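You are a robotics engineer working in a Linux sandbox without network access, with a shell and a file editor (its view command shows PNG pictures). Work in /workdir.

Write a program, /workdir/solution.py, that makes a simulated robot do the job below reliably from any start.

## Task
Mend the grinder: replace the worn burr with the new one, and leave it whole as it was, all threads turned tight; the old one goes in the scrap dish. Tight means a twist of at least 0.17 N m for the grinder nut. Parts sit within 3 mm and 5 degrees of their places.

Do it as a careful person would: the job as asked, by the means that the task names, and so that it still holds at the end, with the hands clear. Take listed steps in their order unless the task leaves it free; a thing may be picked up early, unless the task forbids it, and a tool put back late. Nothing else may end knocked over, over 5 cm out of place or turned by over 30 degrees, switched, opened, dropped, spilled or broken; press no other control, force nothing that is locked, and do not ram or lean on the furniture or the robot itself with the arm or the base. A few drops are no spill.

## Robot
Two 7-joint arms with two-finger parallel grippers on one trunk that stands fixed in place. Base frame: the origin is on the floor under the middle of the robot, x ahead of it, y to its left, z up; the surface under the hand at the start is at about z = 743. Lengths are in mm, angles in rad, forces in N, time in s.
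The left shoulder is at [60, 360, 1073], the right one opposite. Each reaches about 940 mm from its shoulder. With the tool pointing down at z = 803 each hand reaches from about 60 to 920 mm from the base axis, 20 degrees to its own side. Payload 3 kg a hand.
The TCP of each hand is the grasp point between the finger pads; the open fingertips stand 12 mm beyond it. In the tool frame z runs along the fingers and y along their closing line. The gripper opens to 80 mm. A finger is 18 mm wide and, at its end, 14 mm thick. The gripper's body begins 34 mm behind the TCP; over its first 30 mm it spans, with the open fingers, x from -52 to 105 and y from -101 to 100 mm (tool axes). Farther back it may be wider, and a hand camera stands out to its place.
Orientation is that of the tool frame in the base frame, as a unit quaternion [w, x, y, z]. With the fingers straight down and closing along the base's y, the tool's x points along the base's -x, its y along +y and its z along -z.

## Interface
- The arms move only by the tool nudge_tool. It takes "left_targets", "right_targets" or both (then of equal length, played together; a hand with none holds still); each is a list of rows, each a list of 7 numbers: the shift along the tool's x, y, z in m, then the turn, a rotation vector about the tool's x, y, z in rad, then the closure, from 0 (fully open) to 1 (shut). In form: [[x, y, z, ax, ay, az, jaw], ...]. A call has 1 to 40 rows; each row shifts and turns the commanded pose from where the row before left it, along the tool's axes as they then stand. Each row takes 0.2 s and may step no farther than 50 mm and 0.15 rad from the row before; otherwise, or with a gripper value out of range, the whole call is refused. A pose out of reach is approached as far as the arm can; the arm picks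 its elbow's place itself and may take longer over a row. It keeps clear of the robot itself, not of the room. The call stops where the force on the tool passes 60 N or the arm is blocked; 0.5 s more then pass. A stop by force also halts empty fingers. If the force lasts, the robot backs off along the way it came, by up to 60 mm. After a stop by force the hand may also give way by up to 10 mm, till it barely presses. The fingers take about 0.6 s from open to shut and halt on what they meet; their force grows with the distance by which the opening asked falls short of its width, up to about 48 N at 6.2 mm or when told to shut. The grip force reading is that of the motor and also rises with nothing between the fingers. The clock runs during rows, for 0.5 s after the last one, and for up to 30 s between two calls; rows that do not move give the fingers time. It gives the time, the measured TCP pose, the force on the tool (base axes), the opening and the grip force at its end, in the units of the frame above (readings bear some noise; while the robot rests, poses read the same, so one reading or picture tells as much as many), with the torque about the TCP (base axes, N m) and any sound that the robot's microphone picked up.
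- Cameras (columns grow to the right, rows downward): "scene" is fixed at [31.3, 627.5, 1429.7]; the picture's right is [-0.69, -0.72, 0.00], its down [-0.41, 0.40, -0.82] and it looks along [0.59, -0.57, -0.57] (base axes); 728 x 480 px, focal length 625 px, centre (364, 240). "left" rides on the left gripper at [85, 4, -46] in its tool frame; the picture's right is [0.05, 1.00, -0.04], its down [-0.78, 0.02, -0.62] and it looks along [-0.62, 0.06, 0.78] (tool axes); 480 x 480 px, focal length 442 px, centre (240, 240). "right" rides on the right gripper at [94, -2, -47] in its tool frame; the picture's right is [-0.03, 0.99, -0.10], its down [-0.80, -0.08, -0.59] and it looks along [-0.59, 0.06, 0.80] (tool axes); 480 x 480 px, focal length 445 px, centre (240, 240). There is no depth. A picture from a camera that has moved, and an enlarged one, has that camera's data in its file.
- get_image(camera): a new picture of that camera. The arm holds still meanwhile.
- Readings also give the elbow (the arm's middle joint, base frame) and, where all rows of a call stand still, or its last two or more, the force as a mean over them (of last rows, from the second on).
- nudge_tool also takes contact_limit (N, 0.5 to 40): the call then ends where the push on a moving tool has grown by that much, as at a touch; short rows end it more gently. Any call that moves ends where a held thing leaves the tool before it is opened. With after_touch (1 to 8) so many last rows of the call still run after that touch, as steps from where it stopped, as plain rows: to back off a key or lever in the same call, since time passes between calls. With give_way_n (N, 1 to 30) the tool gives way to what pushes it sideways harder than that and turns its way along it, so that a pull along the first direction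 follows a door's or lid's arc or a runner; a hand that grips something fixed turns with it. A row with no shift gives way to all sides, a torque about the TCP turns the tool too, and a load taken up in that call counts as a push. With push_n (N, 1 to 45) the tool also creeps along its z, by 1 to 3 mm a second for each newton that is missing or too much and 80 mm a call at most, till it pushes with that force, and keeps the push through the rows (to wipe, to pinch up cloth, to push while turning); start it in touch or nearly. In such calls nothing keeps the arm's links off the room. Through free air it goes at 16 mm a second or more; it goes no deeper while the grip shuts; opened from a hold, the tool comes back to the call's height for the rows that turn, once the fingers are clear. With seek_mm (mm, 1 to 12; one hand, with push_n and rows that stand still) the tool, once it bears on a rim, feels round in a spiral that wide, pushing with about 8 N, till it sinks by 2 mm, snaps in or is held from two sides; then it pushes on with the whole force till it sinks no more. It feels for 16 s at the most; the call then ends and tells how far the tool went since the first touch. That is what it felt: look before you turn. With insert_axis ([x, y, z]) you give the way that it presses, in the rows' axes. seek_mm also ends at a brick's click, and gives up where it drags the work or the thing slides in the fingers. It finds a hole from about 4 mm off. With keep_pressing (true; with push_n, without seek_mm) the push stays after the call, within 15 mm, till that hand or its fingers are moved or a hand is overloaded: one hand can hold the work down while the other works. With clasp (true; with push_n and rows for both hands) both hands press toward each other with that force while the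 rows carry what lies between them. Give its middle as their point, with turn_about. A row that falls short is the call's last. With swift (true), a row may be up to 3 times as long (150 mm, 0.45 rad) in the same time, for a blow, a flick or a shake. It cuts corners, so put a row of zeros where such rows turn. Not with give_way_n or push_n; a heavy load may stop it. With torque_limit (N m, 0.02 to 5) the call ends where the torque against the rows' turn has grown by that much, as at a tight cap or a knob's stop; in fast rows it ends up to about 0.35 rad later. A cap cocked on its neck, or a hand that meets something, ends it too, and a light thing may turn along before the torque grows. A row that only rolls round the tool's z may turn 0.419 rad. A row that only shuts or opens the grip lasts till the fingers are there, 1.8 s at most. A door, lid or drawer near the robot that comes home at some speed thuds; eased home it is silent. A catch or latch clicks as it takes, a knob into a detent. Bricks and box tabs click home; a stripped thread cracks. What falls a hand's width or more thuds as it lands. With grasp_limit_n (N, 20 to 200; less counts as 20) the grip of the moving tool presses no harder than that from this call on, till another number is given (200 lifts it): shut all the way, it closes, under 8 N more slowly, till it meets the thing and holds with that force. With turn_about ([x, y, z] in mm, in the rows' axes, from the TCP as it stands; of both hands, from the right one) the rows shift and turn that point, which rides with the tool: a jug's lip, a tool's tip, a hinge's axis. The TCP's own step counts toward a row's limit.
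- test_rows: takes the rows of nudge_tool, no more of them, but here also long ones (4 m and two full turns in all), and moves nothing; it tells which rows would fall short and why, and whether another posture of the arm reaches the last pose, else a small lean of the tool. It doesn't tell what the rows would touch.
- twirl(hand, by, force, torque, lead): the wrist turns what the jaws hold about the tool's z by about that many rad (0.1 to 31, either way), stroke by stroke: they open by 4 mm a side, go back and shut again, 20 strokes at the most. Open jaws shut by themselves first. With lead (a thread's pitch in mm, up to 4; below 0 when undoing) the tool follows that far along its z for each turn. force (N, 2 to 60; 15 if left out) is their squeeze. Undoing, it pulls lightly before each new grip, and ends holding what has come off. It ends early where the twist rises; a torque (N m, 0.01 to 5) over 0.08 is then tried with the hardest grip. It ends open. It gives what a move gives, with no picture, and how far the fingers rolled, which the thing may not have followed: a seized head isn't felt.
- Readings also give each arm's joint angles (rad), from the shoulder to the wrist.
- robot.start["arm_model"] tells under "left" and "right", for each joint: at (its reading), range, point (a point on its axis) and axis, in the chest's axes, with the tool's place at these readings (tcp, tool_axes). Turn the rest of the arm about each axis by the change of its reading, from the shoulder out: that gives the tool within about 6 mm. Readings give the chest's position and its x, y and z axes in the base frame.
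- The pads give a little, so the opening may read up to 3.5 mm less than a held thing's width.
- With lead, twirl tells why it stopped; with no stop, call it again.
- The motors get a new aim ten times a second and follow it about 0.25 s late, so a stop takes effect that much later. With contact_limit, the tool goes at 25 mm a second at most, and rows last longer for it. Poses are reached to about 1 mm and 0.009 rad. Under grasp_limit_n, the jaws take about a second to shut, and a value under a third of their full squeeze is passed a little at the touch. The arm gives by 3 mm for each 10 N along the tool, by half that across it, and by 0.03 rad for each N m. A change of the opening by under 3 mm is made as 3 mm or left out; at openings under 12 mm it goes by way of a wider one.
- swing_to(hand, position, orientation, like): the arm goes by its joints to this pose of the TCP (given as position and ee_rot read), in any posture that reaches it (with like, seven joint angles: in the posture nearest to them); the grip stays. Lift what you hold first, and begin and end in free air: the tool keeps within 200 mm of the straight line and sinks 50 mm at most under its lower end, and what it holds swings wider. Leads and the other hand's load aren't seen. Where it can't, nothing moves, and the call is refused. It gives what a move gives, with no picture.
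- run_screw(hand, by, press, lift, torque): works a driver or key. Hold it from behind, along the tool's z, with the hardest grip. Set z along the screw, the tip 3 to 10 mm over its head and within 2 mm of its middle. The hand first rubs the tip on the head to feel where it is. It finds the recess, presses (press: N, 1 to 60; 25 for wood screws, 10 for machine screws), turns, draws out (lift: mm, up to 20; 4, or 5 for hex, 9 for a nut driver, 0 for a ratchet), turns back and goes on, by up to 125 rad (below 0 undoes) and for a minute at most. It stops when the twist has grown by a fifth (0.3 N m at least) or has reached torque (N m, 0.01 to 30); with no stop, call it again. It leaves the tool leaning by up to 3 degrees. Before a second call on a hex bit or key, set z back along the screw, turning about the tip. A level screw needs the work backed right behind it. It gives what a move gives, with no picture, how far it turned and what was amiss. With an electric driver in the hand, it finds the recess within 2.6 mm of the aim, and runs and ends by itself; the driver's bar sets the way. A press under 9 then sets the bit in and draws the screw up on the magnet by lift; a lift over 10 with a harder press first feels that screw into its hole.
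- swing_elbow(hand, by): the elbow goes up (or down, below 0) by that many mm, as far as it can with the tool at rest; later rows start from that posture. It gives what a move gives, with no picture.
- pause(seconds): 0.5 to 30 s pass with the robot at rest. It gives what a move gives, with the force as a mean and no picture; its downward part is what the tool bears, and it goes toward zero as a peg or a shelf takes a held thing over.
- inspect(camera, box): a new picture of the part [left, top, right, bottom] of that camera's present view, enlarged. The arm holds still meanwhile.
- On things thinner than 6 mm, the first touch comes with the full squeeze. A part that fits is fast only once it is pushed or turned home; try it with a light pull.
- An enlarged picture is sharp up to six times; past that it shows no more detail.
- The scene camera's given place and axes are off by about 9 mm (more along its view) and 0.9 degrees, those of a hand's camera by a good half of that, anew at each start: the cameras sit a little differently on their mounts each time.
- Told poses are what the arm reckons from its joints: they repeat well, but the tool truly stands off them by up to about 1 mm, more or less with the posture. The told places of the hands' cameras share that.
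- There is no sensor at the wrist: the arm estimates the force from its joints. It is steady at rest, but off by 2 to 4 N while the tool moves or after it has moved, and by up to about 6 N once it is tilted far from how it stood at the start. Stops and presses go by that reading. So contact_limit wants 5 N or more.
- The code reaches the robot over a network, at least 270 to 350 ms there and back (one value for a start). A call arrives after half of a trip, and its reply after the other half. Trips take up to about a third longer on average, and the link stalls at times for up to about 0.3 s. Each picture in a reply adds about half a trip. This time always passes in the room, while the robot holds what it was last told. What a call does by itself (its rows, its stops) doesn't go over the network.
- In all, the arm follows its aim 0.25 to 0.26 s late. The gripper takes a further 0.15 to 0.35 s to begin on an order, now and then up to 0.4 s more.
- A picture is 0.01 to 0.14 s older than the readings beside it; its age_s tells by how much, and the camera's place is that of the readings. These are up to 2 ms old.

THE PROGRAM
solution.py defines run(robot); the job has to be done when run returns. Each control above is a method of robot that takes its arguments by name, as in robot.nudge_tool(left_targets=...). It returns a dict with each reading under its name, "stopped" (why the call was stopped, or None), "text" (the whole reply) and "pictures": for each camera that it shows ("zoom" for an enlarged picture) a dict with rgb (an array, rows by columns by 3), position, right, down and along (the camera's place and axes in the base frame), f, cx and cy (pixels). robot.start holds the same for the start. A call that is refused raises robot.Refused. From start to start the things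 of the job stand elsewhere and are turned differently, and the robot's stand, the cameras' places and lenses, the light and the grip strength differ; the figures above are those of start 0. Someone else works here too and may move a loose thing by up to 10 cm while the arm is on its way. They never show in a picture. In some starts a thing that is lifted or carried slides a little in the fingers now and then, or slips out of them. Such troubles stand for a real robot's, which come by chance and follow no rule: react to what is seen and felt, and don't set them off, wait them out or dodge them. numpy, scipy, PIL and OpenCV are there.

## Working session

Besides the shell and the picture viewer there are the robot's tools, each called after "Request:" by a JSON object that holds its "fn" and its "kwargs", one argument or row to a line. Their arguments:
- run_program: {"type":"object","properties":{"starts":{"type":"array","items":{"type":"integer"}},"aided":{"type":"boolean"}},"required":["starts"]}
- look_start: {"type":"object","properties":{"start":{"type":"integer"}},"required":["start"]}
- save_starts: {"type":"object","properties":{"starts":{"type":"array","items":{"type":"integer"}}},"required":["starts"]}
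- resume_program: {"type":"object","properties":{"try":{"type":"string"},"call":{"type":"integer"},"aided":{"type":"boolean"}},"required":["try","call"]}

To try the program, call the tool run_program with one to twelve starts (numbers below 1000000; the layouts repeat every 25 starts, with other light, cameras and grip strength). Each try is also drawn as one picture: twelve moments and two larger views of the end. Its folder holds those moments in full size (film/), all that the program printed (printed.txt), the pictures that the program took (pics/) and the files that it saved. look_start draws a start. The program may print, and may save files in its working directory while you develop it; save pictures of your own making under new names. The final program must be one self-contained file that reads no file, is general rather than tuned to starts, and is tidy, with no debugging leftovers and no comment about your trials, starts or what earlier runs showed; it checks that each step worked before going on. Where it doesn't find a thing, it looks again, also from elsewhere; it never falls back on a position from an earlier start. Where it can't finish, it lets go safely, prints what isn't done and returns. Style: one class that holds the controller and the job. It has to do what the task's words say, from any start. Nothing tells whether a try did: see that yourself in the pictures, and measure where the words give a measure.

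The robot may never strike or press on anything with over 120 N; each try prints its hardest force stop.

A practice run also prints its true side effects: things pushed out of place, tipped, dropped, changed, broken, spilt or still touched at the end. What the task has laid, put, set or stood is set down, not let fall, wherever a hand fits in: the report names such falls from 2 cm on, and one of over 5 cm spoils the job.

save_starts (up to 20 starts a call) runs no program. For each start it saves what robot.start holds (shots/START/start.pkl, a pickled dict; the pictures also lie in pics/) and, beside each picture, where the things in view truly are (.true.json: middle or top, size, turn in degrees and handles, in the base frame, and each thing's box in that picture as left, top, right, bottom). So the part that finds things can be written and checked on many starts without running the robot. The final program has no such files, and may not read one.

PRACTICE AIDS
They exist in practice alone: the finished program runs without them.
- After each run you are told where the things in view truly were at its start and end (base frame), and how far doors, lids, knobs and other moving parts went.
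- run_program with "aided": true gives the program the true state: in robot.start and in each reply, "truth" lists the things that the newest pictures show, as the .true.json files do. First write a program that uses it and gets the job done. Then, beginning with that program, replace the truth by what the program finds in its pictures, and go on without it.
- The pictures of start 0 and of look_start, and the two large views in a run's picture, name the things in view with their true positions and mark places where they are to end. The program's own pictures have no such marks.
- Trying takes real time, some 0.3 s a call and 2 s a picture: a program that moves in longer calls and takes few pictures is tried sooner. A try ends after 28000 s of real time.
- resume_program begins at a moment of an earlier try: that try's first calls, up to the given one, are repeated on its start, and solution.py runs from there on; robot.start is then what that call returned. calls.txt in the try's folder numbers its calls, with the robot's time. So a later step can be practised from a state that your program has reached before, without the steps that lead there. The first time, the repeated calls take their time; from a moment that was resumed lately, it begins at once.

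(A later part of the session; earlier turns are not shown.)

Request:
{"fn": "run_program", "kwargs": {
  "starts": [222,223,224,225,226,227,228,229,230,231,232,233]
}}

```text
start 222: the program ran to its end; ended at 961 s after 393 calls; force stops 0; side effects: none; picture: runs/067_start222/film.png
truly, at the start (base frame, mm): grinder foot middle [560.0, 25.0, 823.0], turned -109.0 degrees; burr middle [540.0, 194.0, 758.0], turned -87.0 degrees; grinder barrel middle [560.0, 25.0, 811.0], turned -109.0 degrees; grinder head middle [560.0, 25.0, 870.0], turned -109.0 degrees; grinder nut middle [560.0, 25.0, 899.0], turned 155.0 degrees; mill scrap top [698.0, 141.0, 749.0], turned -151.0 degrees; spares dish middle [524.0, 208.0, 751.0], turned -73.0 degrees
truly, at the end (base frame, mm): grinder foot middle [561.0, 23.0, 823.0], turned -109.0 degrees; burr middle [561.0, 22.0, 774.0], turned 42.0 degrees; grinder barrel middle [561.0, 22.0, 811.0], turned -92.0 degrees; grinder head middle [561.0, 22.0, 870.0], turned -98.0 degrees; grinder nut middle [561.0, 23.0, 898.0], turned -84.0 degrees; worn burr middle [700.0, 139.0, 758.0], turned -96.0 degrees; mill scrap top [698.0, 141.0, 749.0], turned -151.0 degrees; spares dish middle [524.0, 208.0, 751.0], turned -73.0 degrees; scrap dish middle [698.0, 141.0, 751.0], turned -151.0 degrees
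Trying again: the barrel is not where it was.
The grinder is mended.

start 223: the program ran to its end; ended at 854 s after 354 calls; force stops 0; side effects: none; picture: runs/067_start223/film.png
truly, at the start (base frame, mm): grinder foot middle [458.0, -43.0, 828.0], turned -161.0 degrees; burr middle [395.0, 99.0, 762.0], turned -57.0 degrees; grinder barrel middle [458.0, -43.0, 816.0], turned -161.0 degrees; grinder head middle [458.0, -43.0, 876.0], turned -161.0 degrees; grinder nut middle [458.0, -43.0, 904.0], turned -161.0 degrees; mill scrap top [632.0, 58.0, 753.0], turned -11.0 degrees; grinder leaflet middle [848.0, 60.0, 875.0], turned -80.0 degrees; scrap dish middle [632.0, 58.0, 755.0], turned -11.0 degrees; spares dish middle [420.0, 106.0, 755.0], turned -62.0 degrees
truly, at the end (base frame, mm): grinder foot middle [461.0, -49.0, 828.0], turned -160.0 degrees; grinder barrel middle [461.0, -50.0, 816.0], turned -153.0 degrees; grinder head middle [461.0, -49.0, 876.0], turned -149.0 degrees; grinder nut middle [461.0, -49.0, 904.0], turned 174.0 degrees; worn burr middle [632.0, 56.0, 762.0], turned -171.0 degrees; mill scrap top [632.0, 58.0, 753.0], turned -11.0 degrees; spares dish middle [420.0, 106.0, 755.0], turned -62.0 degrees; scrap dish middle [632.0, 58.0, 755.0], turned -11.0 degrees
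The grinder is mended.

start 224: the program ran to its end; ended at 982 s after 385 calls; force stops 0; side effects: none; picture: runs/067_start224/film.png
truly, at the start (base frame, mm): grinder foot middle [534.0, -74.0, 809.0], turned -121.0 degrees; burr middle [420.0, 31.0, 743.0], turned -50.0 degrees; grinder barrel middle [534.0, -74.0, 797.0], turned -121.0 degrees; grinder head middle [534.0, -74.0, 857.0], turned -121.0 degrees; grinder nut middle [534.0, -74.0, 886.0], turned -121.0 degrees; mill scrap top [639.0, 84.0, 734.0], turned -56.0 degrees; scrap dish middle [639.0, 84.0, 736.0], turned -56.0 degrees; spares dish middle [435.0, 29.0, 736.0], turned -85.0 degrees
truly, at the end (base frame, mm): grinder foot middle [536.0, -77.0, 809.0], turned -121.0 degrees; grinder barrel middle [537.0, -77.0, 797.0], turned -111.0 degrees; grinder head middle [536.0, -77.0, 857.0], turned -106.0 degrees; grinder nut middle [536.0, -77.0, 886.0], turned 174.0 degrees; worn burr middle [640.0, 86.0, 743.0], turned -104.0 degrees; mill scrap top [639.0, 84.0, 734.0], turned -56.0 degrees; spares dish middle [435.0, 29.0, 736.0], turned -85.0 degrees; scrap dish middle [639.0, 84.0, 736.0], turned -56.0 degrees
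The grinder is mended.

start 225: the program ran to its end; ended at 849 s after 363 calls; force stops 0; side effects: none; picture: runs/067_start225/film.png
truly, at the start (base frame, mm): grinder foot middle [401.0, 62.0, 821.0], turned -144.0 degrees; burr middle [390.0, 204.0, 756.0], turned -31.0 degrees; grinder barrel middle [401.0, 62.0, 810.0], turned -144.0 degrees; grinder head middle [401.0, 62.0, 870.0], turned -144.0 degrees; grinder nut middle [401.0, 62.0, 899.0], turned -78.0 degrees; mill scrap top [549.0, 132.0, 747.0], turned -172.0 degrees; spares dish middle [388.0, 219.0, 749.0], turned -82.0 degrees; scrap dish middle [549.0, 132.0, 749.0], turned -172.0 degrees
truly, at the end (base frame, mm): grinder foot middle [399.0, 59.0, 821.0], turned -144.0 degrees; grinder barrel middle [398.0, 60.0, 809.0], turned -131.0 degrees; grinder head middle [399.0, 60.0, 870.0], turned -134.0 degrees; grinder nut middle [399.0, 59.0, 898.0], turned -141.0 degrees; worn burr middle [543.0, 135.0, 756.0], turned -120.0 degrees; mill scrap top [549.0, 132.0, 747.0], turned -172.0 degrees; spares dish middle [388.0, 219.0, 749.0], turned -82.0 degrees; scrap dish middle [549.0, 132.0, 749.0], turned -172.0 degrees
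The grinder is mended.

start 226: the program ran to its end; ended at 833 s after 348 calls; force stops 0; side effects: none; picture: runs/067_start226/film.png
truly, at the start (base frame, mm): grinder foot middle [500.0, -80.0, 819.0], turned -54.0 degrees; burr middle [501.0, 41.0, 757.0], turned 162.0 degrees; grinder barrel middle [500.0, -80.0, 808.0], turned -54.0 degrees; grinder head middle [500.0, -80.0, 866.0], turned -54.0 degrees; grinder nut middle [500.0, -80.0, 894.0], turned -55.0 degrees; mill scrap top [688.0, 22.0, 748.0], turned 73.0 degrees; scrap dish middle [688.0, 22.0, 750.0], turned 73.0 degrees; spares dish middle [523.0, 45.0, 750.0], turned -94.0 degrees; grinder leaflet middle [907.0, -14.0, 867.0], turned -81.0 degrees
truly, at the end (base frame, mm): grinder foot middle [502.0, -83.0, 819.0], turned -55.0 degrees; grinder barrel middle [502.0, -83.0, 808.0], turned -61.0 degrees; grinder head middle [503.0, -83.0, 866.0], turned -48.0 degrees; grinder nut middle [502.0, -83.0, 893.0], turned -86.0 degrees; worn burr middle [689.0, 23.0, 757.0], turned 176.0 degrees; mill scrap top [689.0, 22.0, 748.0], turned 72.0 degrees; spares dish middle [523.0, 45.0, 750.0], turned -94.0 degrees; scrap dish middle [689.0, 22.0, 750.0], turned 72.0 degrees
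The grinder is mended.

start 227: the program ran to its end; ended at 911 s after 363 calls; force stops 0; side effects: none; picture: runs/067_start227/film.png
truly, at the start (base frame, mm): grinder foot middle [584.0, -169.0, 817.0], turned -107.0 degrees; burr middle [371.0, -23.0, 751.0], turned 140.0 degrees; grinder barrel middle [584.0, -169.0, 805.0], turned -107.0 degrees; grinder head middle [584.0, -169.0, 866.0], turned -107.0 degrees; grinder nut middle [584.0, -169.0, 894.0], turned -107.0 degrees; mill scrap top [593.0, -24.0, 741.0], turned -140.0 degrees; scrap dish middle [593.0, -24.0, 743.0], turned -140.0 degrees; spares dish middle [396.0, -28.0, 743.0], turned -117.0 degrees
truly, at the end (base frame, mm): grinder foot middle [587.0, -173.0, 817.0], turned -106.0 degrees; grinder barrel middle [589.0, -173.0, 805.0], turned -98.0 degrees; grinder head middle [588.0, -173.0, 866.0], turned -98.0 degrees; grinder nut middle [587.0, -173.0, 894.0], turned -155.0 degrees; worn burr middle [596.0, -22.0, 751.0], turned -15.0 degrees; mill scrap top [593.0, -24.0, 741.0], turned -140.0 degrees; grinder leaflet middle [842.0, -198.0, 864.0], turned -95.0 degrees; scrap dish middle [593.0, -24.0, 743.0], turned -140.0 degrees
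The grinder is mended.

start 228: the program ran to its end; ended at 102 s after 57 calls; force stops 0; side effects: none; picture: runs/067_start228/film.png
truly, at the start (base frame, mm): grinder foot middle [531.0, -129.0, 831.0], turned -122.0 degrees; burr middle [455.0, 15.0, 763.0], turned 172.0 degrees; grinder barrel middle [531.0, -129.0, 819.0], turned -122.0 degrees; grinder head middle [531.0, -129.0, 881.0], turned -122.0 degrees; grinder nut middle [531.0, -129.0, 911.0], turned -122.0 degrees; mill scrap top [695.0, -181.0, 753.0], turned -69.0 degrees; spares dish middle [484.0, 18.0, 755.0], turned -106.0 degrees
truly, at the end (base frame, mm): grinder foot middle [531.0, -129.0, 831.0], turned -122.0 degrees; burr middle [455.0, 15.0, 763.0], turned 172.0 degrees; grinder barrel middle [531.0, -129.0, 819.0], turned -122.0 degrees; grinder head middle [531.0, -129.0, 881.0], turned -122.0 degrees; grinder nut middle [531.0, -129.0, 911.0], turned -122.0 degrees; mill scrap top [695.0, -181.0, 753.0], turned -69.0 degrees; scrap dish middle [695.0, -181.0, 755.0], turned -69.0 degrees; spares dish middle [484.0, 18.0, 755.0], turned -106.0 degrees
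Giving up: the spares dish was not found. Not done: prepare the new burr, lay aside the nut, lay aside the head, lay aside the barrel, scrap the worn burr, put on the new burr, put on the barrel, put on the head, put on the nut, scrap the worn burr.

start 229: the program ran to its end; ended at 930 s after 369 calls; force stops 0; side effects: none; picture: runs/067_start229/film.png
truly, at the start (base frame, mm): grinder foot middle [585.0, -84.0, 828.0], turned -28.0 degrees; burr middle [422.0, -7.0, 762.0], turned 58.0 degrees; grinder barrel middle [585.0, -84.0, 817.0], turned -28.0 degrees; grinder head middle [585.0, -84.0, 877.0], turned -28.0 degrees; grinder nut middle [585.0, -84.0, 906.0], turned -173.0 degrees; mill scrap top [686.0, 59.0, 753.0], turned -60.0 degrees; spares dish middle [439.0, 5.0, 755.0], turned -62.0 degrees
truly, at the end (base frame, mm): grinder foot middle [587.0, -86.0, 828.0], turned -27.0 degrees; grinder barrel middle [588.0, -88.0, 817.0], turned -15.0 degrees; grinder head middle [587.0, -87.0, 877.0], turned -15.0 degrees; grinder nut middle [587.0, -86.0, 906.0], turned -41.0 degrees; worn burr middle [686.0, 60.0, 762.0], turned -150.0 degrees; mill scrap top [686.0, 59.0, 753.0], turned -60.0 degrees; spares dish middle [439.0, 5.0, 755.0], turned -62.0 degrees
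Trying again: the new burr is not where it was.
The grinder is mended.

start 230: the program ran to its end; ended at 847 s after 356 calls; force stops 0; side effects: none; picture: runs/067_start230/film.png
truly, at the start (base frame, mm): grinder foot middle [433.0, 46.0, 815.0], turned -160.0 degrees; burr middle [427.0, 172.0, 753.0], turned -108.0 degrees; grinder barrel middle [433.0, 46.0, 804.0], turned -160.0 degrees; grinder head middle [433.0, 46.0, 862.0], turned -160.0 degrees; grinder nut middle [433.0, 46.0, 891.0], turned 86.0 degrees; mill scrap top [581.0, 90.0, 744.0], turned -50.0 degrees; spares dish middle [417.0, 159.0, 746.0], turned -68.0 degrees; box leaflet middle [935.0, -306.0, 877.0], turned -80.0 degrees; scrap dish middle [581.0, 90.0, 746.0], turned -50.0 degrees; grinder leaflet middle [856.0, 122.0, 877.0], turned -80.0 degrees
truly, at the end (base frame, mm): grinder foot middle [432.0, 44.0, 815.0], turned -160.0 degrees; burr middle [433.0, 44.0, 768.0], turned -161.0 degrees; grinder barrel middle [433.0, 44.0, 804.0], turned -147.0 degrees; grinder head middle [432.0, 44.0, 862.0], turned -149.0 degrees; grinder nut middle [432.0, 44.0, 889.0], turned 151.0 degrees; worn burr middle [580.0, 90.0, 753.0], turned -156.0 degrees; mill scrap top [581.0, 90.0, 744.0], turned -50.0 degrees; spares dish middle [417.0, 159.0, 746.0], turned -68.0 degrees; scrap dish middle [581.0, 90.0, 746.0], turned -50.0 degrees
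The grinder is mended.

start 231: the program ran to its end; ended at 165 s after 111 calls; force stops 0; side effects: none; picture: runs/067_start231/film.png
truly, at the start (base frame, mm): grinder foot middle [764.0, -15.0, 821.0], turned -74.0 degrees; burr middle [457.0, 2.0, 757.0], turned 104.0 degrees; grinder barrel middle [764.0, -15.0, 809.0], turned -74.0 degrees; grinder head middle [764.0, -15.0, 869.0], turned -74.0 degrees; grinder nut middle [764.0, -15.0, 897.0], turned -74.0 degrees; mill scrap top [615.0, -33.0, 748.0], turned -75.0 degrees; scrap dish middle [615.0, -33.0, 750.0], turned -75.0 degrees; box leaflet middle [950.0, -475.0, 881.0], turned -89.0 degrees
truly, at the end (base frame, mm): grinder foot middle [764.0, -15.0, 821.0], turned -74.0 degrees; burr middle [457.0, 2.0, 757.0], turned 104.0 degrees; grinder barrel middle [764.0, -15.0, 809.0], turned -74.0 degrees; grinder head middle [764.0, -15.0, 869.0], turned -74.0 degrees; grinder nut middle [764.0, -15.0, 897.0], turned -74.0 degrees; mill scrap top [615.0, -33.0, 748.0], turned -75.0 degrees; scrap dish middle [615.0, -33.0, 750.0], turned -75.0 degrees; spares dish middle [456.0, 27.0, 750.0], turned -130.0 degrees; grinder leaflet middle [946.0, -40.0, 881.0], turned -89.0 degrees
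Giving up: the spares dish was not found. Not done: prepare the new burr, lay aside the nut, lay aside the head, lay aside the barrel, scrap the worn burr, put on the new burr, put on the barrel, put on the head, put on the nut, scrap the worn burr.

start 232: the program ran to its end; ended at 1125 s after 494 calls; force stops 0; side effects: none; picture: runs/067_start232/film.png
truly, at the start (base frame, mm): grinder foot middle [477.0, 57.0, 824.0], turned -114.0 degrees; burr middle [317.0, 22.0, 761.0], turned -19.0 degrees; grinder barrel middle [477.0, 57.0, 813.0], turned -114.0 degrees; grinder head middle [477.0, 57.0, 871.0], turned -114.0 degrees; grinder nut middle [477.0, 57.0, 900.0], turned 96.0 degrees; mill scrap top [515.0, 201.0, 752.0], turned -75.0 degrees; scrap dish middle [515.0, 201.0, 754.0], turned -75.0 degrees; grinder leaflet middle [779.0, 107.0, 879.0], turned -84.0 degrees; box leaflet middle [878.0, -322.0, 879.0], turned -81.0 degrees
truly, at the end (base frame, mm): grinder foot middle [478.0, 55.0, 824.0], turned -115.0 degrees; grinder barrel middle [479.0, 53.0, 813.0], turned 126.0 degrees; grinder head middle [479.0, 54.0, 871.0], turned -77.0 degrees; grinder nut middle [478.0, 55.0, 899.0], turned -170.0 degrees; worn burr middle [514.0, 202.0, 761.0], turned -83.0 degrees; mill scrap top [515.0, 201.0, 752.0], turned -75.0 degrees; scrap dish middle [515.0, 201.0, 754.0], turned -75.0 degrees; grinder leaflet middle [780.0, 108.0, 879.0], turned -83.0 degrees; spares dish middle [346.0, 26.0, 754.0], turned -81.0 degrees
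Trying again: the nut slipped out of the fingers.
Trying again: the barrel slipped out of the fingers.
Trying again: the barrel slipped out of the fingers.
Trying again: the barrel slipped out of the fingers.
Trying again: the barrel slipped out of the fingers.
The grinder is mended.

start 233: the program ran to its end; ended at 995 s after 418 calls; force stops 0; side effects: none; picture: runs/067_start233/film.png
truly, at the start (base frame, mm): grinder foot middle [435.0, -60.0, 827.0], turned -118.0 degrees; burr middle [350.0, 141.0, 761.0], turned -74.0 degrees; grinder barrel middle [435.0, -60.0, 815.0], turned -118.0 degrees; grinder head middle [435.0, -60.0, 876.0], turned -118.0 degrees; grinder nut middle [435.0, -60.0, 906.0], turned 31.0 degrees; mill scrap top [535.0, 124.0, 752.0], turned -95.0 degrees; box leaflet middle [762.0, -432.0, 885.0], turned -93.0 degrees; scrap dish middle [535.0, 124.0, 754.0], turned -95.0 degrees
truly, at the end (base frame, mm): grinder foot middle [437.0, -62.0, 827.0], turned -120.0 degrees; grinder barrel middle [435.0, -63.0, 815.0], turned -110.0 degrees; grinder head middle [436.0, -63.0, 876.0], turned -109.0 degrees; grinder nut middle [437.0, -62.0, 904.0], turned 71.0 degrees; worn burr middle [535.0, 123.0, 761.0], turned -101.0 degrees; mill scrap top [535.0, 124.0, 752.0], turned -95.0 degrees; spares dish middle [357.0, 114.0, 754.0], turned -99.0 degrees; scrap dish middle [535.0, 124.0, 754.0], turned -95.0 degrees
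Trying again: the nut slipped out of the fingers.
Trying again: the right arm was stopped: stopped in row 28 (right hand): the force on the tool changed by as much as was asked; the commanded pose now lies on the row's line, as far along as the tool got.
The grinder is mended.
```

```bash
cd /workdir && ls && cat src/40_room.py && ls runs/067_start228/pics | head -50 && cat runs/067_start228/printed.txt
```

```text
__pycache__
data
dev
pics
runs
shots
solution.py
src
start0
    # ---------------------------------------------------------------- the map of the room

    def unfold(self, view, image, height=0):
        """An image laid on the map at a height over the table, and the cells that it shows past the fingers."""
        pixels, shown, _ = self.project(view, np.dstack([MAP, np.full(MAP.shape[:2], self.table + height)]))
        gap = view.opening / 2 - 13
        tips = self.project(view, view.at + np.array([[20, -gap, 18], [20, gap, 18]]) @ view.axes.T)[0]
        shown &= (pixels[..., 1] < tips[:, 1].min()) | ((pixels[..., 0] > tips[0, 0]) & (pixels[..., 0] < tips[1, 0]))
        return cv2.remap(image, pixels.astype(np.float32), None, cv2.INTER_LINEAR), shown

    def bare_table(self, views, middle):
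        """The stretch without edges around a point, and the edges that border it."""
        seen, rough = np.zeros((2, *MAP.shape[:2]), bool)
        for view in views:
            gaps, shown = self.unfold(view, view.gaps.min(0))
            seen |= shown
            rough |= shown & (gaps < 3)
        patches = ndimage.label(rough)[0]
        rough &= np.bincount(patches.ravel())[patches] * CELL ** 2 > 400
        bare = inset(~main_patch(inset(seen & ~rough) > 12, middle)) < 15
        return bare, rough & (inset(~bare) < 4)

    def map_table(self, views, middle):
        """The table is the rectangle round the bare stretch; the leaflets lean on the wall at its far side."""
        bare, border = self.bare_table(views, middle)
        ahead, leftward = (compass((np.arange(-55, 55.1, 0.5) + turn) * DEG)[:, :2] for turn in (0, 90))
        within, around = MAP[bare][::20], MAP[border]
        far, near, left = (np.array([bounding_line(within @ way, around @ way) for way in ways]).T
                           for ways in (ahead, -ahead, leftward))
        best = np.argmax(far[0] + 2 * near[0] + left[0])
        beyond, past_leaflet = (MAP @ ahead[way] - far[1, way] for way in (best, far[0].argmax()))
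        sideways = MAP @ leftward[best]
        self.top = ((beyond < 5) & (beyond > np.percentile(beyond[bare], 0.5) - 6)
                    & (sideways < sideways[bare].max() + 4) & (sideways > sideways[bare].min() - 100))
        self.ground = np.clip(1.5 * np.maximum(beyond, past_leaflet * ~bare), 0, 290).astype(np.float32)
        self.table_tint = np.median(np.concatenate(
            [tint[shown & bare] for tint, shown in (self.unfold(view, view.tint) for view in views)]), 0)

    def spot_dishes(self, views):
        """Note the dishes in the views: the scrap dish is red, the other one green. Names those that show whole."""
        whole = []
        seen, red, green = np.zeros((3, *MAP.shape[:2]), bool)
        for view in views:
            tint, shown = self.unfold(view, view.tint - self.table_tint.astype(np.float32), DISH_RIM)
            seen |= shown
            red |= shown & (tint[..., 0] > 0.3) & (tint[..., 1] < 0.45 * tint[..., 0])
            green |= shown & (tint[..., 0] < -0.08) & (tint[..., 1] - tint[..., 0] > 0.25)
        for name, colour in (('scrap dish', red), ('spares dish', green)):
            depth = inset(ndimage.binary_fill_holes(inset(~(colour & (inset(~self.top) < 12))) < 3))
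            if depth.max() < 18:
                continue
            patches = ndimage.label(depth > 9)[0]
            patch = inset(patches != patches.flat[depth.argmax()]) < 7
            middle, sides, angle = cv2.minAreaRect(MAP[patch].astype(np.float32))
            if inset(seen)[patch].min() > 4 and 80 < min(sides) and max(sides) < 125:
                whole.append(name)
            if name in whole or name not in self.dishes:
                self.dishes[name] = SimpleNamespace(middle=np.array([*middle, self.table]),
                                                    half=np.array(sides) / 2, angle=angle * DEG)
        return whole

    def skin(self, part):
        return part.base + self.scale * part.shape.skin @ frame_around(part.axis).T

    @staticmethod
    def depth_in(dish, points):
        """How far inside a dish's outline points lie."""
        sides = compass(dish.angle + np.array([0, 90 * DEG]))[:, :2]
        return (dish.half - np.abs((points[..., :2] - dish.middle[:2]) @ sides.T)).min(-1)

    def floor_under(self, point):
        return self.table + DISH_FLOOR * any(self.depth_in(dish, point) > 0 for dish in self.dishes.values())

    def heights(self, margin, without=(), hand='right'):
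        """How high things stand over the table on each cell of the map, widened by a margin."""
        heights = self.ground.copy()
        for dish in self.dishes.values():
            depth = self.depth_in(dish, MAP)
            heights[depth > 0] = DISH_RIM
            heights[depth > 6] = DISH_FLOOR
        clouds = [self.skin(part) for name, part in self.things.items() if name not in without]
        if self.steadying is not None and hand == 'right':
            clouds.append(hand_points(self.steadying, FULL_OPENING))
        for points in clouds:
            np.maximum.at(heights, cells(points), points[:, 2] - self.table)
        return cv2.dilate(heights, cv2.getStructuringElement(cv2.MORPH_ELLIPSE, (2 * (margin // CELL) + 1,) * 2))

    def clearance(self, points, heights):
        return (points[:, 2] - self.table - heights[cells(points)]).min()

    def arm_points(self, hand_pose, widest=USUAL_ELBOW_SWING):
        """Points of the right wrist and forearm, with the elbow up and swung to either side."""
        shoulder = np.add(self.state['chest position'], self.robot.start['arm_model']['right']['point'][0])
        along, behind, clouds = tool_axes(*hand_pose[3:])[:, 2], backed(hand_pose, HAND_LENGTH)[:3], []
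        for swing in (-widest, 0, widest):
            wrist = behind
            for _ in range(3):
                stretch, ahead = np.linalg.norm(wrist - shoulder), unit(wrist - shoulder)
                cosine = (stretch ** 2 + FOREARM_LENGTH ** 2 - UPPER_ARM_LENGTH ** 2) / (2 * stretch * FOREARM_LENGTH)
                elbow_axis = rotation(ahead * swing) @ unit(np.cross(UP, ahead))
                forearm = rotation(elbow_axis * (np.arccos(min(cosine, 1)) + FOREARM_KINK)) @ ahead
                joint = unit(np.cross(forearm, along))
                wrist = behind - WRIST_OFFSET * np.cross(along, joint)
            clouds += [wrist + points @ [np.cross(way, joint), joint, way]
                       for points, way in ((WRIST, along), (FOREARM, forearm))]
        return np.concatenate(clouds)

    def arm_room(self, hand_pose, heights):
        """The clearance of the right wrist and forearm at a pose, and as the hand backs off from it."""
        return self.clearance(np.r_[self.arm_points(hand_pose), self.arm_points(backed(hand_pose))], heights)

    def mind_elbow(self, poses):
        """The right arm picks its elbow's place. Where that leaves the forearm no room at the poses, raise it."""
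        joints, heights = self.state['right_joint angles'], self.heights(14)
        swing = np.arcsin(abs(np.sin(joints[1]) * np.sin(joints[2]))) + 10 * DEG
        if swing > USUAL_ELBOW_SWING and any(self.clearance(self.arm_points(at, swing), heights) < 0 for at in poses):
            with suppress(self.robot.Refused):
                self.state = self.robot.swing_elbow(hand='right', by=300)
                self.aim['right'] = self.measured('right')

    def envelope(self, hand_pose, hand):
        """Points of a hand and what goes with it, lowered by the room that they are given."""
        if hand == 'left':
            return hand_points(hand_pose, FULL_OPENING) - UP * HEADROOM['hand']
        load = self.held
        points = np.r_[hand_points(hand_pose, load.width if load else FULL_OPENING), self.arm_points(hand_pose)]
        points -= UP * HEADROOM['hand']
        return np.r_[points, self.skin(self.carried(hand_pose))[::5] - UP * HEADROOM[load.kind]] if load else points

    def route(self, stops, hand):
        """Poses, a row apart, that lead through the stops and over whatever stands in the way.
        The barrel is brought down early and carried low, since it can topple and roll away."""
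        heights = self.heights(16, hand=hand)
        path = [self.here(hand)]
        for stop in stops:
            change = stop - path[-1]
            count = np.ceil(max(np.linalg.norm(change[:3]) / 10, np.hypot(*change[3:]) / 0.05, 1))
            path += list(np.linspace(path[-1], stop, int(count) + 1)[1:])
        path = np.array(path)
        if hand == 'right' and self.held and self.held.kind == 'barrel':
            path[1:, 2] = np.minimum(path[1:, 2], path[-1, 2])
        needed = path[:, 2] + [max(0, -self.clearance(self.envelope(between, hand), heights)) for between in path]
        places = np.arange(len(path))
        lifted = path.copy()
        lifted[:, 2] = (needed - 16 * np.abs(places - places[:, None])).max(1)
        path = np.r_[path[:1], lifted, path[-1:]]
        change = np.diff(path, axis=0)
        times = np.r_[0, np.cumsum(np.maximum(np.linalg.norm(change[:, :3], axis=1) / (130 if self.held else 190),
                                              np.hypot(change[:, 3], change[:, 4]) / 0.62) + 1e-6)]
        moments = np.linspace(0, times[-1], int(times[-1] / ROW_TIME) + 2)[1:]
        return np.stack([np.interp(moments, times, column) for column in path.T], 1)

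    def follow(self, path, hand, then):
        """Go along a route: briskly at first, and by feel from where it leads down among the things."""
        lows = np.array([self.envelope(each, hand)[:, 2].min() for each in (self.here(hand), *path)]) - self.table
        first = np.argmax(np.r_[(np.diff(lows) < -2) & (lows[1:] < 140), True])
        self.go(*path[:first], hand=hand)
        if hand == 'right':
            self.mind_elbow([*path[first:], *then])
        self.go(*path[first:], hand=hand, speed=25, contact_limit=15)

    def travel(self, goal, hand='right', then=()):
        """Go to a pose in free air, provided that the poses to be taken from there are in reach too;
        a wrist that is bent backward needs some travel to spare."""
        start = self.here(hand)
        bearing, distance = self.from_shoulder(hand, goal)
        easy = np.r_[(goal[:3] - compass(bearing) * (distance - 500))[:2], max(start[2], goal[2])]
        then = [*then, *(each + (0, 0, 0, 0, 7 * DEG) for each in then[:1] if each[4] > 95 * DEG)]
        for stops in ([goal], [pose(easy, *start[3:]), pose(easy, *goal[3:]), goal]):
            path = self.route(stops, hand)
            if self.in_reach([*path[::len(path) // 24 + 2], goal, *then], hand):
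                self.follow(path, hand, then)
                return True
        return False

    def headings(self, point, dip, step=15):
        """The headings in which the right arm can hold its hand at a point without winding itself up."""
        low, high = (np.interp(dip, [46 * DEG, 90 * DEG], ends) for ends in ([30, 90], [325, 350]))
        return self.from_shoulder('right', point)[0] + np.arange(low, high + 1, step) * DEG

    def strain(self, hand_pose, hand='right'):
        """How awkward a pose is for the arm: wound up, stretched, or cramped, the more with the wrist bent back."""
        bearing, _ = self.from_shoulder(hand, hand_pose)
        wound = SIDE[hand] * (hand_pose[3] - bearing) / DEG - np.interp(hand_pose[4] / DEG, [35, 90], [60, 180])
        wrist = backed(hand_pose, HAND_LENGTH)
        stretch = np.hypot(self.from_shoulder(hand, wrist)[1], wrist[2] - self.state['chest position'][2])
        cramp = np.interp(hand_pose[4] / DEG, [105, 120], [400, 520]) - stretch
        return abs(wound) / 60 + (max(0, stretch - 710, cramp) / 45) ** 2

000_left.json
000_left.png
000_right.json
000_right.png
000_scene.json
000_scene.png
005_right.json
005_right.png
008_right.json
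008_right.png
012_right.json
012_right.png
015_right.json
015_right.png
019_right.json
019_right.png
023_right.json
023_right.png
027_right.json
027_right.png
031_right.json
031_right.png
036_right.json
036_right.png
040_right.json
040_right.png
044_right.json
044_right.png
047_right.json
047_right.png
051_right.json
051_right.png
054_right.json
054_right.png
058_right.json
058_right.png
061_right.json
061_right.png
065_right.json
065_right.png
070_right.json
070_right.png
Giving up: the spares dish was not found. Not done: prepare the new burr, lay aside the nut, lay aside the head, lay aside the barrel, scrap the worn burr, put on the new burr, put on the barrel, put on the head, put on the nut, scrap the worn burr.
```

```bash
cd /workdir && cat src/50_finding.py && cat src/80_job.py
```

```text
    # ---------------------------------------------------------------- finding things

    def view_pose(self, target, distance, turn, dip):
        heading = self.from_shoulder('right', target)[0] + turn * DEG
        eye = distance * self.eye_axes[:, 2] + self.eye_at
        return pose(target - tool_axes(heading, dip * DEG) @ eye, heading, dip * DEG)

    def look_at(self, target, distance, turns=(180,), dips=(60, 70, 80, 90)):
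        """Look at a point from the first of the given sides that the arm reaches with ease and has room at."""
        heights = self.heights(16)
        if not self.held:
            self.opening['right'] = FULL_OPENING
        for extra in (0, 60, 120):
            poses = [self.view_pose(target, distance + extra, turn, dip) for turn in turns for dip in dips]
            for view_pose in sorted(poses, key=lambda view_pose: max(self.strain(view_pose), 3)):
                points = np.r_[hand_points(view_pose, FULL_OPENING), self.arm_points(view_pose)]
                if self.clearance(points, heights) > 20 and self.travel(view_pose):
                    return self.look()
        return None

    def survey(self, places):
        for place in places:
            view = self.look_at(np.array([*place, self.table]), 490)
            if view:
                yield view

    def assembled(self, base, kinds=('foot', 'barrel', 'head', 'nut')):
        """Parts in their places in a grinder that stands on a point."""
        return [self.part(kind, base + UP * SEAT[kind] * self.scale) for kind in kinds]

    def tiles(self, view, size):
        """The middles of the squares of the table in which a view shows anything at all."""
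        gaps, shown = self.unfold(view, view.gaps.min(0))
        busy = (inset(~(shown & (gaps < 2) & self.top)) < 0.6 * size)[::size // CELL, ::size // CELL]
        return [np.array([*place, self.table]) for place in MAP[::size // CELL, ::size // CELL][busy]]

    def has_colour(self, view, name, part):
        pixels, inside, _ = self.project(view, self.skin(part))
        x, y = pixels[inside].astype(int).T
        low, high = REDNESS[name]
        return inside.any() and low < np.median(view.tint[y, x, 0]) - self.table_tint[0] < high

    def glimpse(self, view, build):
        """Search a whole view for the parts that build puts at a place: likely finds, with their agreement."""
        matches = [(*self.sweep(view, build(tile), square(44, 4)), tile) for tile in self.tiles(view, 80)]
        finds = []
        for _, shift, tile in sorted(matches, key=RATING)[-5:]:
            parts = build(tile + shift)
            self.fit([view], parts, [4, 3, 2, 2])
            finds.append((self.agreement(view, parts), parts))
        return finds

    def look_round(self, base):
        """Views of the grinder from several sides; none if it is not there."""
        views = []
        for height, distance, turns, dips in ((90, 340, (180,), (90,)), (125, 190, (345,), (90,)),
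                                              (125, 190, (230,), (90,)), (125, 190, (115,), (90,)),
                                              (90, 245, (60, 45), (8, 25))):
            view = self.look_at(base + UP * height, distance, turns, dips)
            if view:
                if self.sweep(view, self.assembled(base), square(44, 2))[0] < 0.33:
                    return []
                views.append(view)
        return views

    def fit_grinder(self, base, scale, near_views, far_views):
        """Fit the whole grinder and the camera to views, from one first guess. Gives the agreement and the result."""
        (self.eye_at, self.eye_axes), self.scale = self.mount, scale
        parts, views = self.assembled(base), [copy(view) for view in near_views]
        top = parts[2:]
        for view in views:
            view.error = self.sweep(view, top, self.sweep(view, parts, square(44, 2))[1] + square(12, 2))[1]
        self.fit(views, top, [12, 10, 8, 6, 4], shift=(15, 15, 10), calibrate=True)
        parts = self.assembled(top[0].base - UP * SEAT['head'] * self.scale)
        for view in map(copy, far_views):
            match, view.error = self.sweep(view, parts, square(30, 2))
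            if match > 0.55:
                views.append(view)
        self.fit(views, parts, [16, 14, 12, 10, 8, 6, 5, 4, 3, 3, 2, 2, 2],
                 shift=(15, 15, 10), play=(0.5, 0.5, 0.3), calibrate=True)
        agreement = np.mean([self.agreement(view, parts) * (np.abs(view.error).max() < 2)
                             for view in views[:len(near_views)]])
        return agreement, parts, (self.eye_at, self.eye_axes), self.scale

    def calibrate(self, base, far_views, least):
        """Find the grinder's place and size, the height of the table, and how the camera truly sits on the hand.
        Tells whether the result has at least so much agreement."""
        views = self.look_round(base)
        if len(views) < 4:
            return False
        fits = [self.fit_grinder(base + UP * rise, scale, views, far_views)
                for scale in (0.95, 1, 1.05) for rise in (-8, 0, 8)]
        agreement, parts, (self.eye_at, self.eye_axes), self.scale = max(fits, key=RATING)
        if agreement < least:
            (self.eye_at, self.eye_axes), self.scale = self.mount, 1.
            return False
        self.table = parts[0].base[2]
        self.sharpness = min(1, self.sharpness * agreement / 0.72)
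        self.things = {part.kind: part for part in parts}
        self.things['worn burr'] = self.part('burr', parts[0].base + UP * SEAT['burr'] * self.scale)
        return True

    def sight_grinder(self, views):
        """The likeliest find of the whole grinder on the table, if there is one."""
        finds = [(agreement, parts) for view in views for agreement, parts in self.glimpse(view, self.assembled)
                 if self.has_colour(view, 'barrel', parts[1]) and inset(~self.top)[cells(parts[0].base)] < 20]
        return max([(0.27, None), *finds], key=RATING)[1]

    def get_bearings(self):
        """Find the table, the grinder and the dishes."""
        for places, least in ((SURVEY, 0.52), (WIDER_SURVEY + SURVEY, 0.48), (SURVEY[::-1] + WIDER_SURVEY, 0.4)):
            views = list(self.survey(places))
            for middle in [WORKPLACE, *np.array(SURVEY)]:
                self.map_table(views, middle)
                parts = self.sight_grinder(views)
                if parts:
                    self.things = {part.kind: part for part in parts}
                    if not self.calibrate(parts[0].base, views, least):
                        break
                    self.map_table(views, middle)
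                    self.spot_dishes(views)
                    return
        raise RuntimeError('the grinder was not found')

    def seat_error(self, part):
        """How far a part is from its place in the grinder: sideways and upward."""
        offset = part.base - self.things['foot'].base
        return np.hypot(*offset[:2]), offset[2] - SEAT[part.kind] * self.scale

    def on_shaft(self, part):
        return np.linalg.norm((self.middle(part) - self.things['foot'].base)[:2]) < 14

    def seated(self, part):
        sideways, upward = self.seat_error(part)
        return sideways < 3.5 and abs(upward) < 3 and self.upright(part, 5)

    def stack(self):
        return [part for part in self.things.values() if self.on_shaft(part)]

    def spot(self, view, parts, radius=30, **freedom):
        """Find parts in a view near where they are thought to be, and note their place."""
        screens = [self.carried(self.here())] if self.held else []
        rough = self.sweep(view, parts, square(radius, 2))[1]
        away = 2 * unit((parts[0].base - self.camera(view)[0]) * (1 - UP))
        trials = []
        for shift in (0, rough, rough - away, rough + away):
            trial = [self.part(part.kind, part.base + shift, part.axis) for part in parts]
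            self.fit([view], trial, [6, 4, 3, 2, 2], screens=screens, **freedom)
            trials.append((self.agreement(view, trial, screens), trial))
        agreement, best = max(trials, key=RATING)
        if agreement < SEEN:
            return False
        for part, found in zip(parts, best):
            part.base, part.axis = found.base, found.axis
        return True

    def check_stack(self, radius=16):
        """Look, from where the hand is, that the foot and what is on its shaft have stayed in place."""
        if not self.spot(self.look(), self.stack(), radius, play=(0.7, 0.7, 0)):
            raise LookupError('the grinder is not where it was')

    def view_of(self, part):
        """A near view of a part: from where the hand is, if that will do."""
        at, axes = self.measured('right')
        sight = (self.middle(part) - at) @ axes - self.eye_at
        distance = 230 + 0.5 * part.shape.height
        if np.linalg.norm(sight) < distance + 40 and unit(sight) @ self.eye_axes[:, 2] > np.cos(16 * DEG):
            return self.look()
        turn = np.clip((self.here()[3] - self.from_shoulder('right', part.base)[0]) / DEG, 100, 260)
        return self.look_at(self.middle(part), distance, (turn, 180), (85, 95)) or self.look()

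    def sight_stack(self):
        """Look for the foot and what is on its shaft, where a lost part may sit too and hide the rest."""
        foot, stack = self.things['foot'], self.stack()
        extras = [[]] + [[name.split()[-1]] for name in self.lost]

        def look_closely(radius):
            view = self.view_of(foot)
            return any(self.spot(view, stack + self.assembled(foot.base, kinds), radius, play=(0.7, 0.7, 0.3))
                       for kinds in extras)

        def build(base, kinds):
            moved = [self.part(part.kind, part.base - foot.base + base, part.axis) for part in stack]
            return moved + self.assembled(base, kinds)

        if look_closely(60):
            return True
        for view in self.survey([foot.base[:2]] + SURVEY):
            finds = [find for kinds in extras for find in self.glimpse(view, partial(build, kinds=kinds))]
            agreement, found = max(finds, key=RATING, default=(0, None))
            if agreement > 0.5:
                for part, place in zip(stack, found):
                    part.base = place.base
                if look_closely(30):
                    return True
        return False

    def find_stack(self):
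        if not self.sight_stack():
            raise RuntimeError('the grinder no longer stands in view')

    def find_dish(self, name):
        """Look closely where a dish was last seen, and then all over the table."""
        views = self.survey(SURVEY[::-1] + WIDER_SURVEY)
        while True:
            for turns in ((100, 60), (180, 140)):
                if name in self.dishes:
                    view = self.look_at(self.dishes.pop(name).middle, 340, turns)
                    if view and name in self.spot_dishes([view]):
                        return self.dishes[name]
            view = next(views, None)
            if not view:
                raise RuntimeError(f'the {name} was not found')
            if name in self.spot_dishes([view]):
                return self.dishes[name]

    def resting(self, kind, place, axis):
        """A part that rests on the table or in a dish, with its middle over a place."""
        part = self.part(kind, place, axis)
        part.base[:2] += (place - self.middle(part))[:2]
        part.base[2] += self.floor_under(place) - self.skin(part)[:, 2].min()
        return part

    def strays(self, view):
        """Places on the bare table where a view shows something that is not accounted for."""
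        edges = (np.sqrt((view.slopes ** 2).sum((0, 3))) > 0.07).astype(np.uint8)
        for part in self.things.values():
            hull = cv2.convexHull(np.clip(self.project(view, self.skin(part))[0], -3000, 3000).astype(np.int32))
            cv2.polylines(cv2.fillConvexPoly(edges, hull, 0), [hull], True, 0, 14)
        edges, shown = self.unfold(view, edges)
        odd = (edges > 0) & shown & (inset(self.top) > 10) & (self.heights(14) == 0)
        patches, count = ndimage.label(inset(~odd) < 10)
        places = [MAP[odd & (patches == number + 1)] for number in range(count)]
        return [np.array([*place.mean(0), self.table]) for place in places if len(place) > 25]

    def guesses(self, name, view, place, radius):
        """The likeliest ways in which a part rests near a place or on the shaft, best first."""
        kind, foot = name.split()[-1], self.things['foot']
        others = [part for other, part in self.things.items() if other != name]
        shifts, trials = square(radius, 3), []
        for other in others:
            shifts = shifts[np.linalg.norm((place + shifts - self.middle(other))[:, :2], axis=1) > other.shape.radius]
        for axis in [UP, -UP, *compass(np.arange(0, 360, 20) * DEG)] if len(shifts) else []:
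            match, shift = self.sweep(view, [self.resting(kind, place, axis)], shifts)
            trials.append((match, self.resting(kind, place + shift, axis)))
        parts = [part for _, part in trials[:2] + sorted(trials[2:], key=RATING)[-4:]]
        for axis in (UP, -UP):
            part = self.resting(kind, foot.base, axis)
            lifts = np.arange(SEAT[kind], 164, 2.)[:, None, None] * UP * self.scale
            part.base += self.sweep(view, [part], (lifts + square(6, 2)).reshape(-1, 3))[1]
            parts.append(part)
        rated = []
        for part in parts:
            self.fit([view], [part], [5, 4, 3, 2, 2], shift=(10, 10, 1), tilt=0.15, screens=others)
            if self.has_colour(view, name, part):
                rated.append((self.agreement(view, [part], others), part))
        return sorted(rated, key=RATING, reverse=True)

    def weigh(self, part, views, others):
        """Fit a part to close views. Gives how many edges it explains, its mean agreement, and the part."""
        views = [copy(view) for view in views]
        self.fit(views, [part], [12, 9, 6, 4, 3, 2, 2], shift=(10, 10, 5), tilt=0.2, screens=others)
        agreement = np.array([self.agreement(view, [part], others) for view in views])
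        lengths = [len(self.outline(view, [part], others)[0]) for view in views]
        return (agreement - 0.4) @ lengths, agreement.mean(), part

    def jiggled(self, part):
        """A part as it might lie if it leant on a rim or a neighbour."""
        moved = self.resting(part.kind, self.middle(part), unit(part.axis + self.dice.normal(0, 0.1, 3)))
        moved.base += np.r_[self.dice.normal(0, 2.5, 2), self.dice.uniform(0, 4)]
        return moved

    def confirm(self, name, middle):
        """Look at a place closely from two sides, and note how the part lies if it is there. Of the ways that fit,
        the one that explains the most edges wins: that tells a part's two ends apart."""
        others = [part for other, part in self.things.items() if other != name]
        distance = 170 + SHAPES[name.split()[-1]].height
        views = [self.look_at(middle, distance, turns, (85, 95, 70)) for turns in ((120, 90), (240, 190))]
        views = [view for view in views if view]
        guesses = [part for view in views for _, part in self.guesses(name, view, middle, 30)[:4]]
        fits = []
        while guesses and len(fits) < 60:
            fits += [self.weigh(part, views, others) for guess in guesses for part in (guess, self.flipped(guess))]
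            _, agreement, likeliest = max(fits, key=itemgetter(1))
            guesses = [self.jiggled(likeliest) for _ in range(4)] if 0.3 < agreement < 0.6 else []
        fits = [fit for fit in fits if fit[1] > SEEN]
        if fits:
            self.spot_dishes(views)
            self.things[name] = self.righted(max(fits, key=RATING)[2])
            self.lost.pop(name, None)
        return bool(fits)

    def hunt(self, name):
        """Search for a part that is not where it was thought to be: there first, then all over the table."""
        last, tried = self.lost[name], []
        for view in self.survey([last[:2]] + SURVEY + WIDER_SURVEY):
            self.spot_dishes([view])
            places = [(0.35 - np.linalg.norm((place - last)[:2]) / 2000, place) for place in self.strays(view)]
            places += [(0, dish.middle) for dish in self.dishes.values()]
            finds = [(agreement + bonus, self.middle(guess))
                     for bonus, place in places for agreement, guess in self.guesses(name, view, place, 48)[:1]]
            for rating, middle in sorted(finds, key=RATING, reverse=True)[:3]:
                if rating > 0.55 and sum(np.linalg.norm(middle - old) < 30 for old in tried) < 2:
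                    if self.confirm(name, middle):
                        return
                    tried.append(middle)
        raise RuntimeError(f'the {name} was not found')

    def still_there(self, name):
        """Look whether a part is about where it was thought to be, and note just where."""
        part = self.things[name]
        if self.on_shaft(part):
            view, others = self.view_of(part), [other for other in self.stack() if other is not part]
            return self.spot(view, self.stack(), play=(0.7, 0.7, 1.5)) and self.agreement(view, [part], others) > 0.45
        if not self.upright(part):
            return self.confirm(name, self.middle(part))
        view = self.view_of(part)
        self.spot_dishes([view])
        part.base[2] = max(part.base[2], self.floor_under(part.base))
        return self.spot(view, [part])

    def find(self, name):
        if name in self.things and not self.still_there(name):
            self.lost[name] = self.middle(self.things.pop(name))
        if name in self.lost:
            in_view = self.sight_stack()
            self.hunt(name)
            if not in_view:
                self.find_stack()
        return self.things[name]

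    # ---------------------------------------------------------------- the job

    def take_off(self, name):
        """Take a part off the shaft."""
        part = self.things[name]
        if name == 'nut':
            self.unscrew()
        elif not self.pick(name, SHAFT_DIPS[part.kind]):
            raise LookupError(f'the hand does not get at the {name}')
        self.lift_off()

    def take_up(self, name):
        """Take a loose part so that it can be set down as nearly upright as may be. Tells whether the hand fitted."""
        part = self.things[name]
        dips = ALL_DIPS[ALL_DIPS > (0 if name == 'barrel' else 30 * DEG)]

        def cost(grasp):
            axis = self.squared(part, tool_axes(*grasp[3:]))
            return min(self.rest_cost(part.kind, tool_axes(0, dip) @ axis) for dip in dips)

        return self.pick(name, ALL_DIPS, cost, makeshift=True)

    def make_room(self, name):
        """Move a loose neighbour away from a part."""
        middle = self.middle(self.things[name])
        gaps = {other: np.linalg.norm(self.middle(part) - middle)
                for other, part in self.things.items() if other != name and not self.on_shaft(part)}
        for other in sorted(gaps, key=gaps.get):
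            if gaps[other] < 130 and self.find(other) and self.take_up(other):
                return self.put_aside()

    def take(self, name):
        if self.on_shaft(self.things[name]):
            self.take_off(name)
        elif not self.take_up(name):
            self.make_room(name)
            raise LookupError(f'the hand did not get at the {name}')

    def put_aside(self):
        self.set_down(self.free_spots())
        self.stop_steadying()

    def lay_aside(self, name):
        part = self.find(name)
        if not self.on_shaft(part) and self.upright(part) and name not in self.dropped:
            return True
        self.take(name)
        self.put_aside()
        return False

    def scrap(self, name):
        """Where the hold that takes the part off the shaft cannot lay it flat in the dish, it goes by the table."""
        self.find_dish('scrap dish')
        part = self.find(name)
        dish = self.dishes['scrap dish']
        if self.depth_in(dish, self.middle(part)) > 20 and name not in self.dropped:
            return True
        bearing, distance = self.from_shoulder('right', dish.middle)
        spots = [(0, dish.middle - compass(bearing) * np.clip(distance - FAR_REACH, 0, 20))]
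        if self.on_shaft(part):
            self.take_off(name)
            spots += [(8, spot) for _, spot in self.free_spots()[:3]]
        elif not (self.upright(part) and self.pick(name, [90 * DEG])):
            self.take(name)
        self.set_down(spots)
        return False

    def put_on(self, name):
        if name in self.things and not self.on_shaft(self.things[name]):
            self.find_stack()
        part = self.find(name)
        if self.seated(part) and (name != 'nut' or self.tight):
            return True
        ready = self.upright(part) and not self.on_shaft(part)
        if ready and name == 'nut':
            self.steady()
        dips = BURR_DIPS if part.kind == 'burr' else SHAFT_DIPS[part.kind]
        if not ready or not self.pick(name, dips):
            self.stop_steadying()
            self.take(name)
            self.put_aside()
        elif name == 'nut':
            self.screw_on()
            self.stop_steadying()
        else:
            self.slide_on()
        return False

    def recover(self):
        """After a miss: put down what is held, and draw both hands back."""
        if self.held:
            if self.on_shaft(self.carried(self.here())):
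                self.lift_off()
            self.set_down(self.free_spots())
        else:
            self.grip(max(self.state['right_opening'] + 12, 40))
            if self.here()[2] < self.table + 200:
                back = backed(self.here(), 45)
                with suppress(LookupError):
                    self.creep(back, shifted(back, UP * max(0, self.table + 160 - back[2])), limit=20)
        self.stop_steadying()

    def persist(self, step, name):
        """Repeat a step till looking shows that it is done."""
        self.refusals, misses, missed = 0, 0, False
        for attempt in range(16):
            self.whim = min(max(0, misses - 1, attempt - 5), 8)
            try:
                if missed:
                    self.recover()
                missed = False
                if step(name):
                    return
            except (LookupError, self.robot.Refused) as miss:
                print(f'Trying again: {miss}.')
                misses, missed = misses + 1, True
        raise RuntimeError('it did not work in several tries')

    def prepare(self, name):
        """Find everything, the spare part too, before anything is taken apart."""
        self.go(LEFT_REST, hand='left')
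        self.get_bearings()
        self.find_dish('scrap dish')
        self.lost[name] = self.find_dish('spares dish').middle
        self.hunt(name)
        return True

    def withdraw(self):
        """Let go of whatever is held, and take both hands clear of the work."""
        work = self.things['foot'].base if 'foot' in self.things else np.r_[WORKPLACE, self.table]
        for _ in range(4):
            try:
                self.recover()
                self.look_at(work, 480)
                return
            except (LookupError, self.robot.Refused) as miss:
                print(f'While drawing back: {miss}.')

    def mend(self):
        steps = [(self.prepare, 'new burr'), (self.lay_aside, 'nut'), (self.lay_aside, 'head'),
                 (self.lay_aside, 'barrel'), (self.scrap, 'worn burr'), (self.put_on, 'new burr'),
                 (self.put_on, 'barrel'), (self.put_on, 'head'), (self.put_on, 'nut'), (self.scrap, 'worn burr')]
        try:
            while steps:
                self.persist(*steps[0])
                del steps[0]
            print('The grinder is mended.')
        except Exception as trouble:
            left = ', '.join(f"{step.__name__.replace('_', ' ')} the {name}" for step, name in steps)
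            print(f'Giving up: {trouble}. Not done: {left}.')
        self.withdraw()
```

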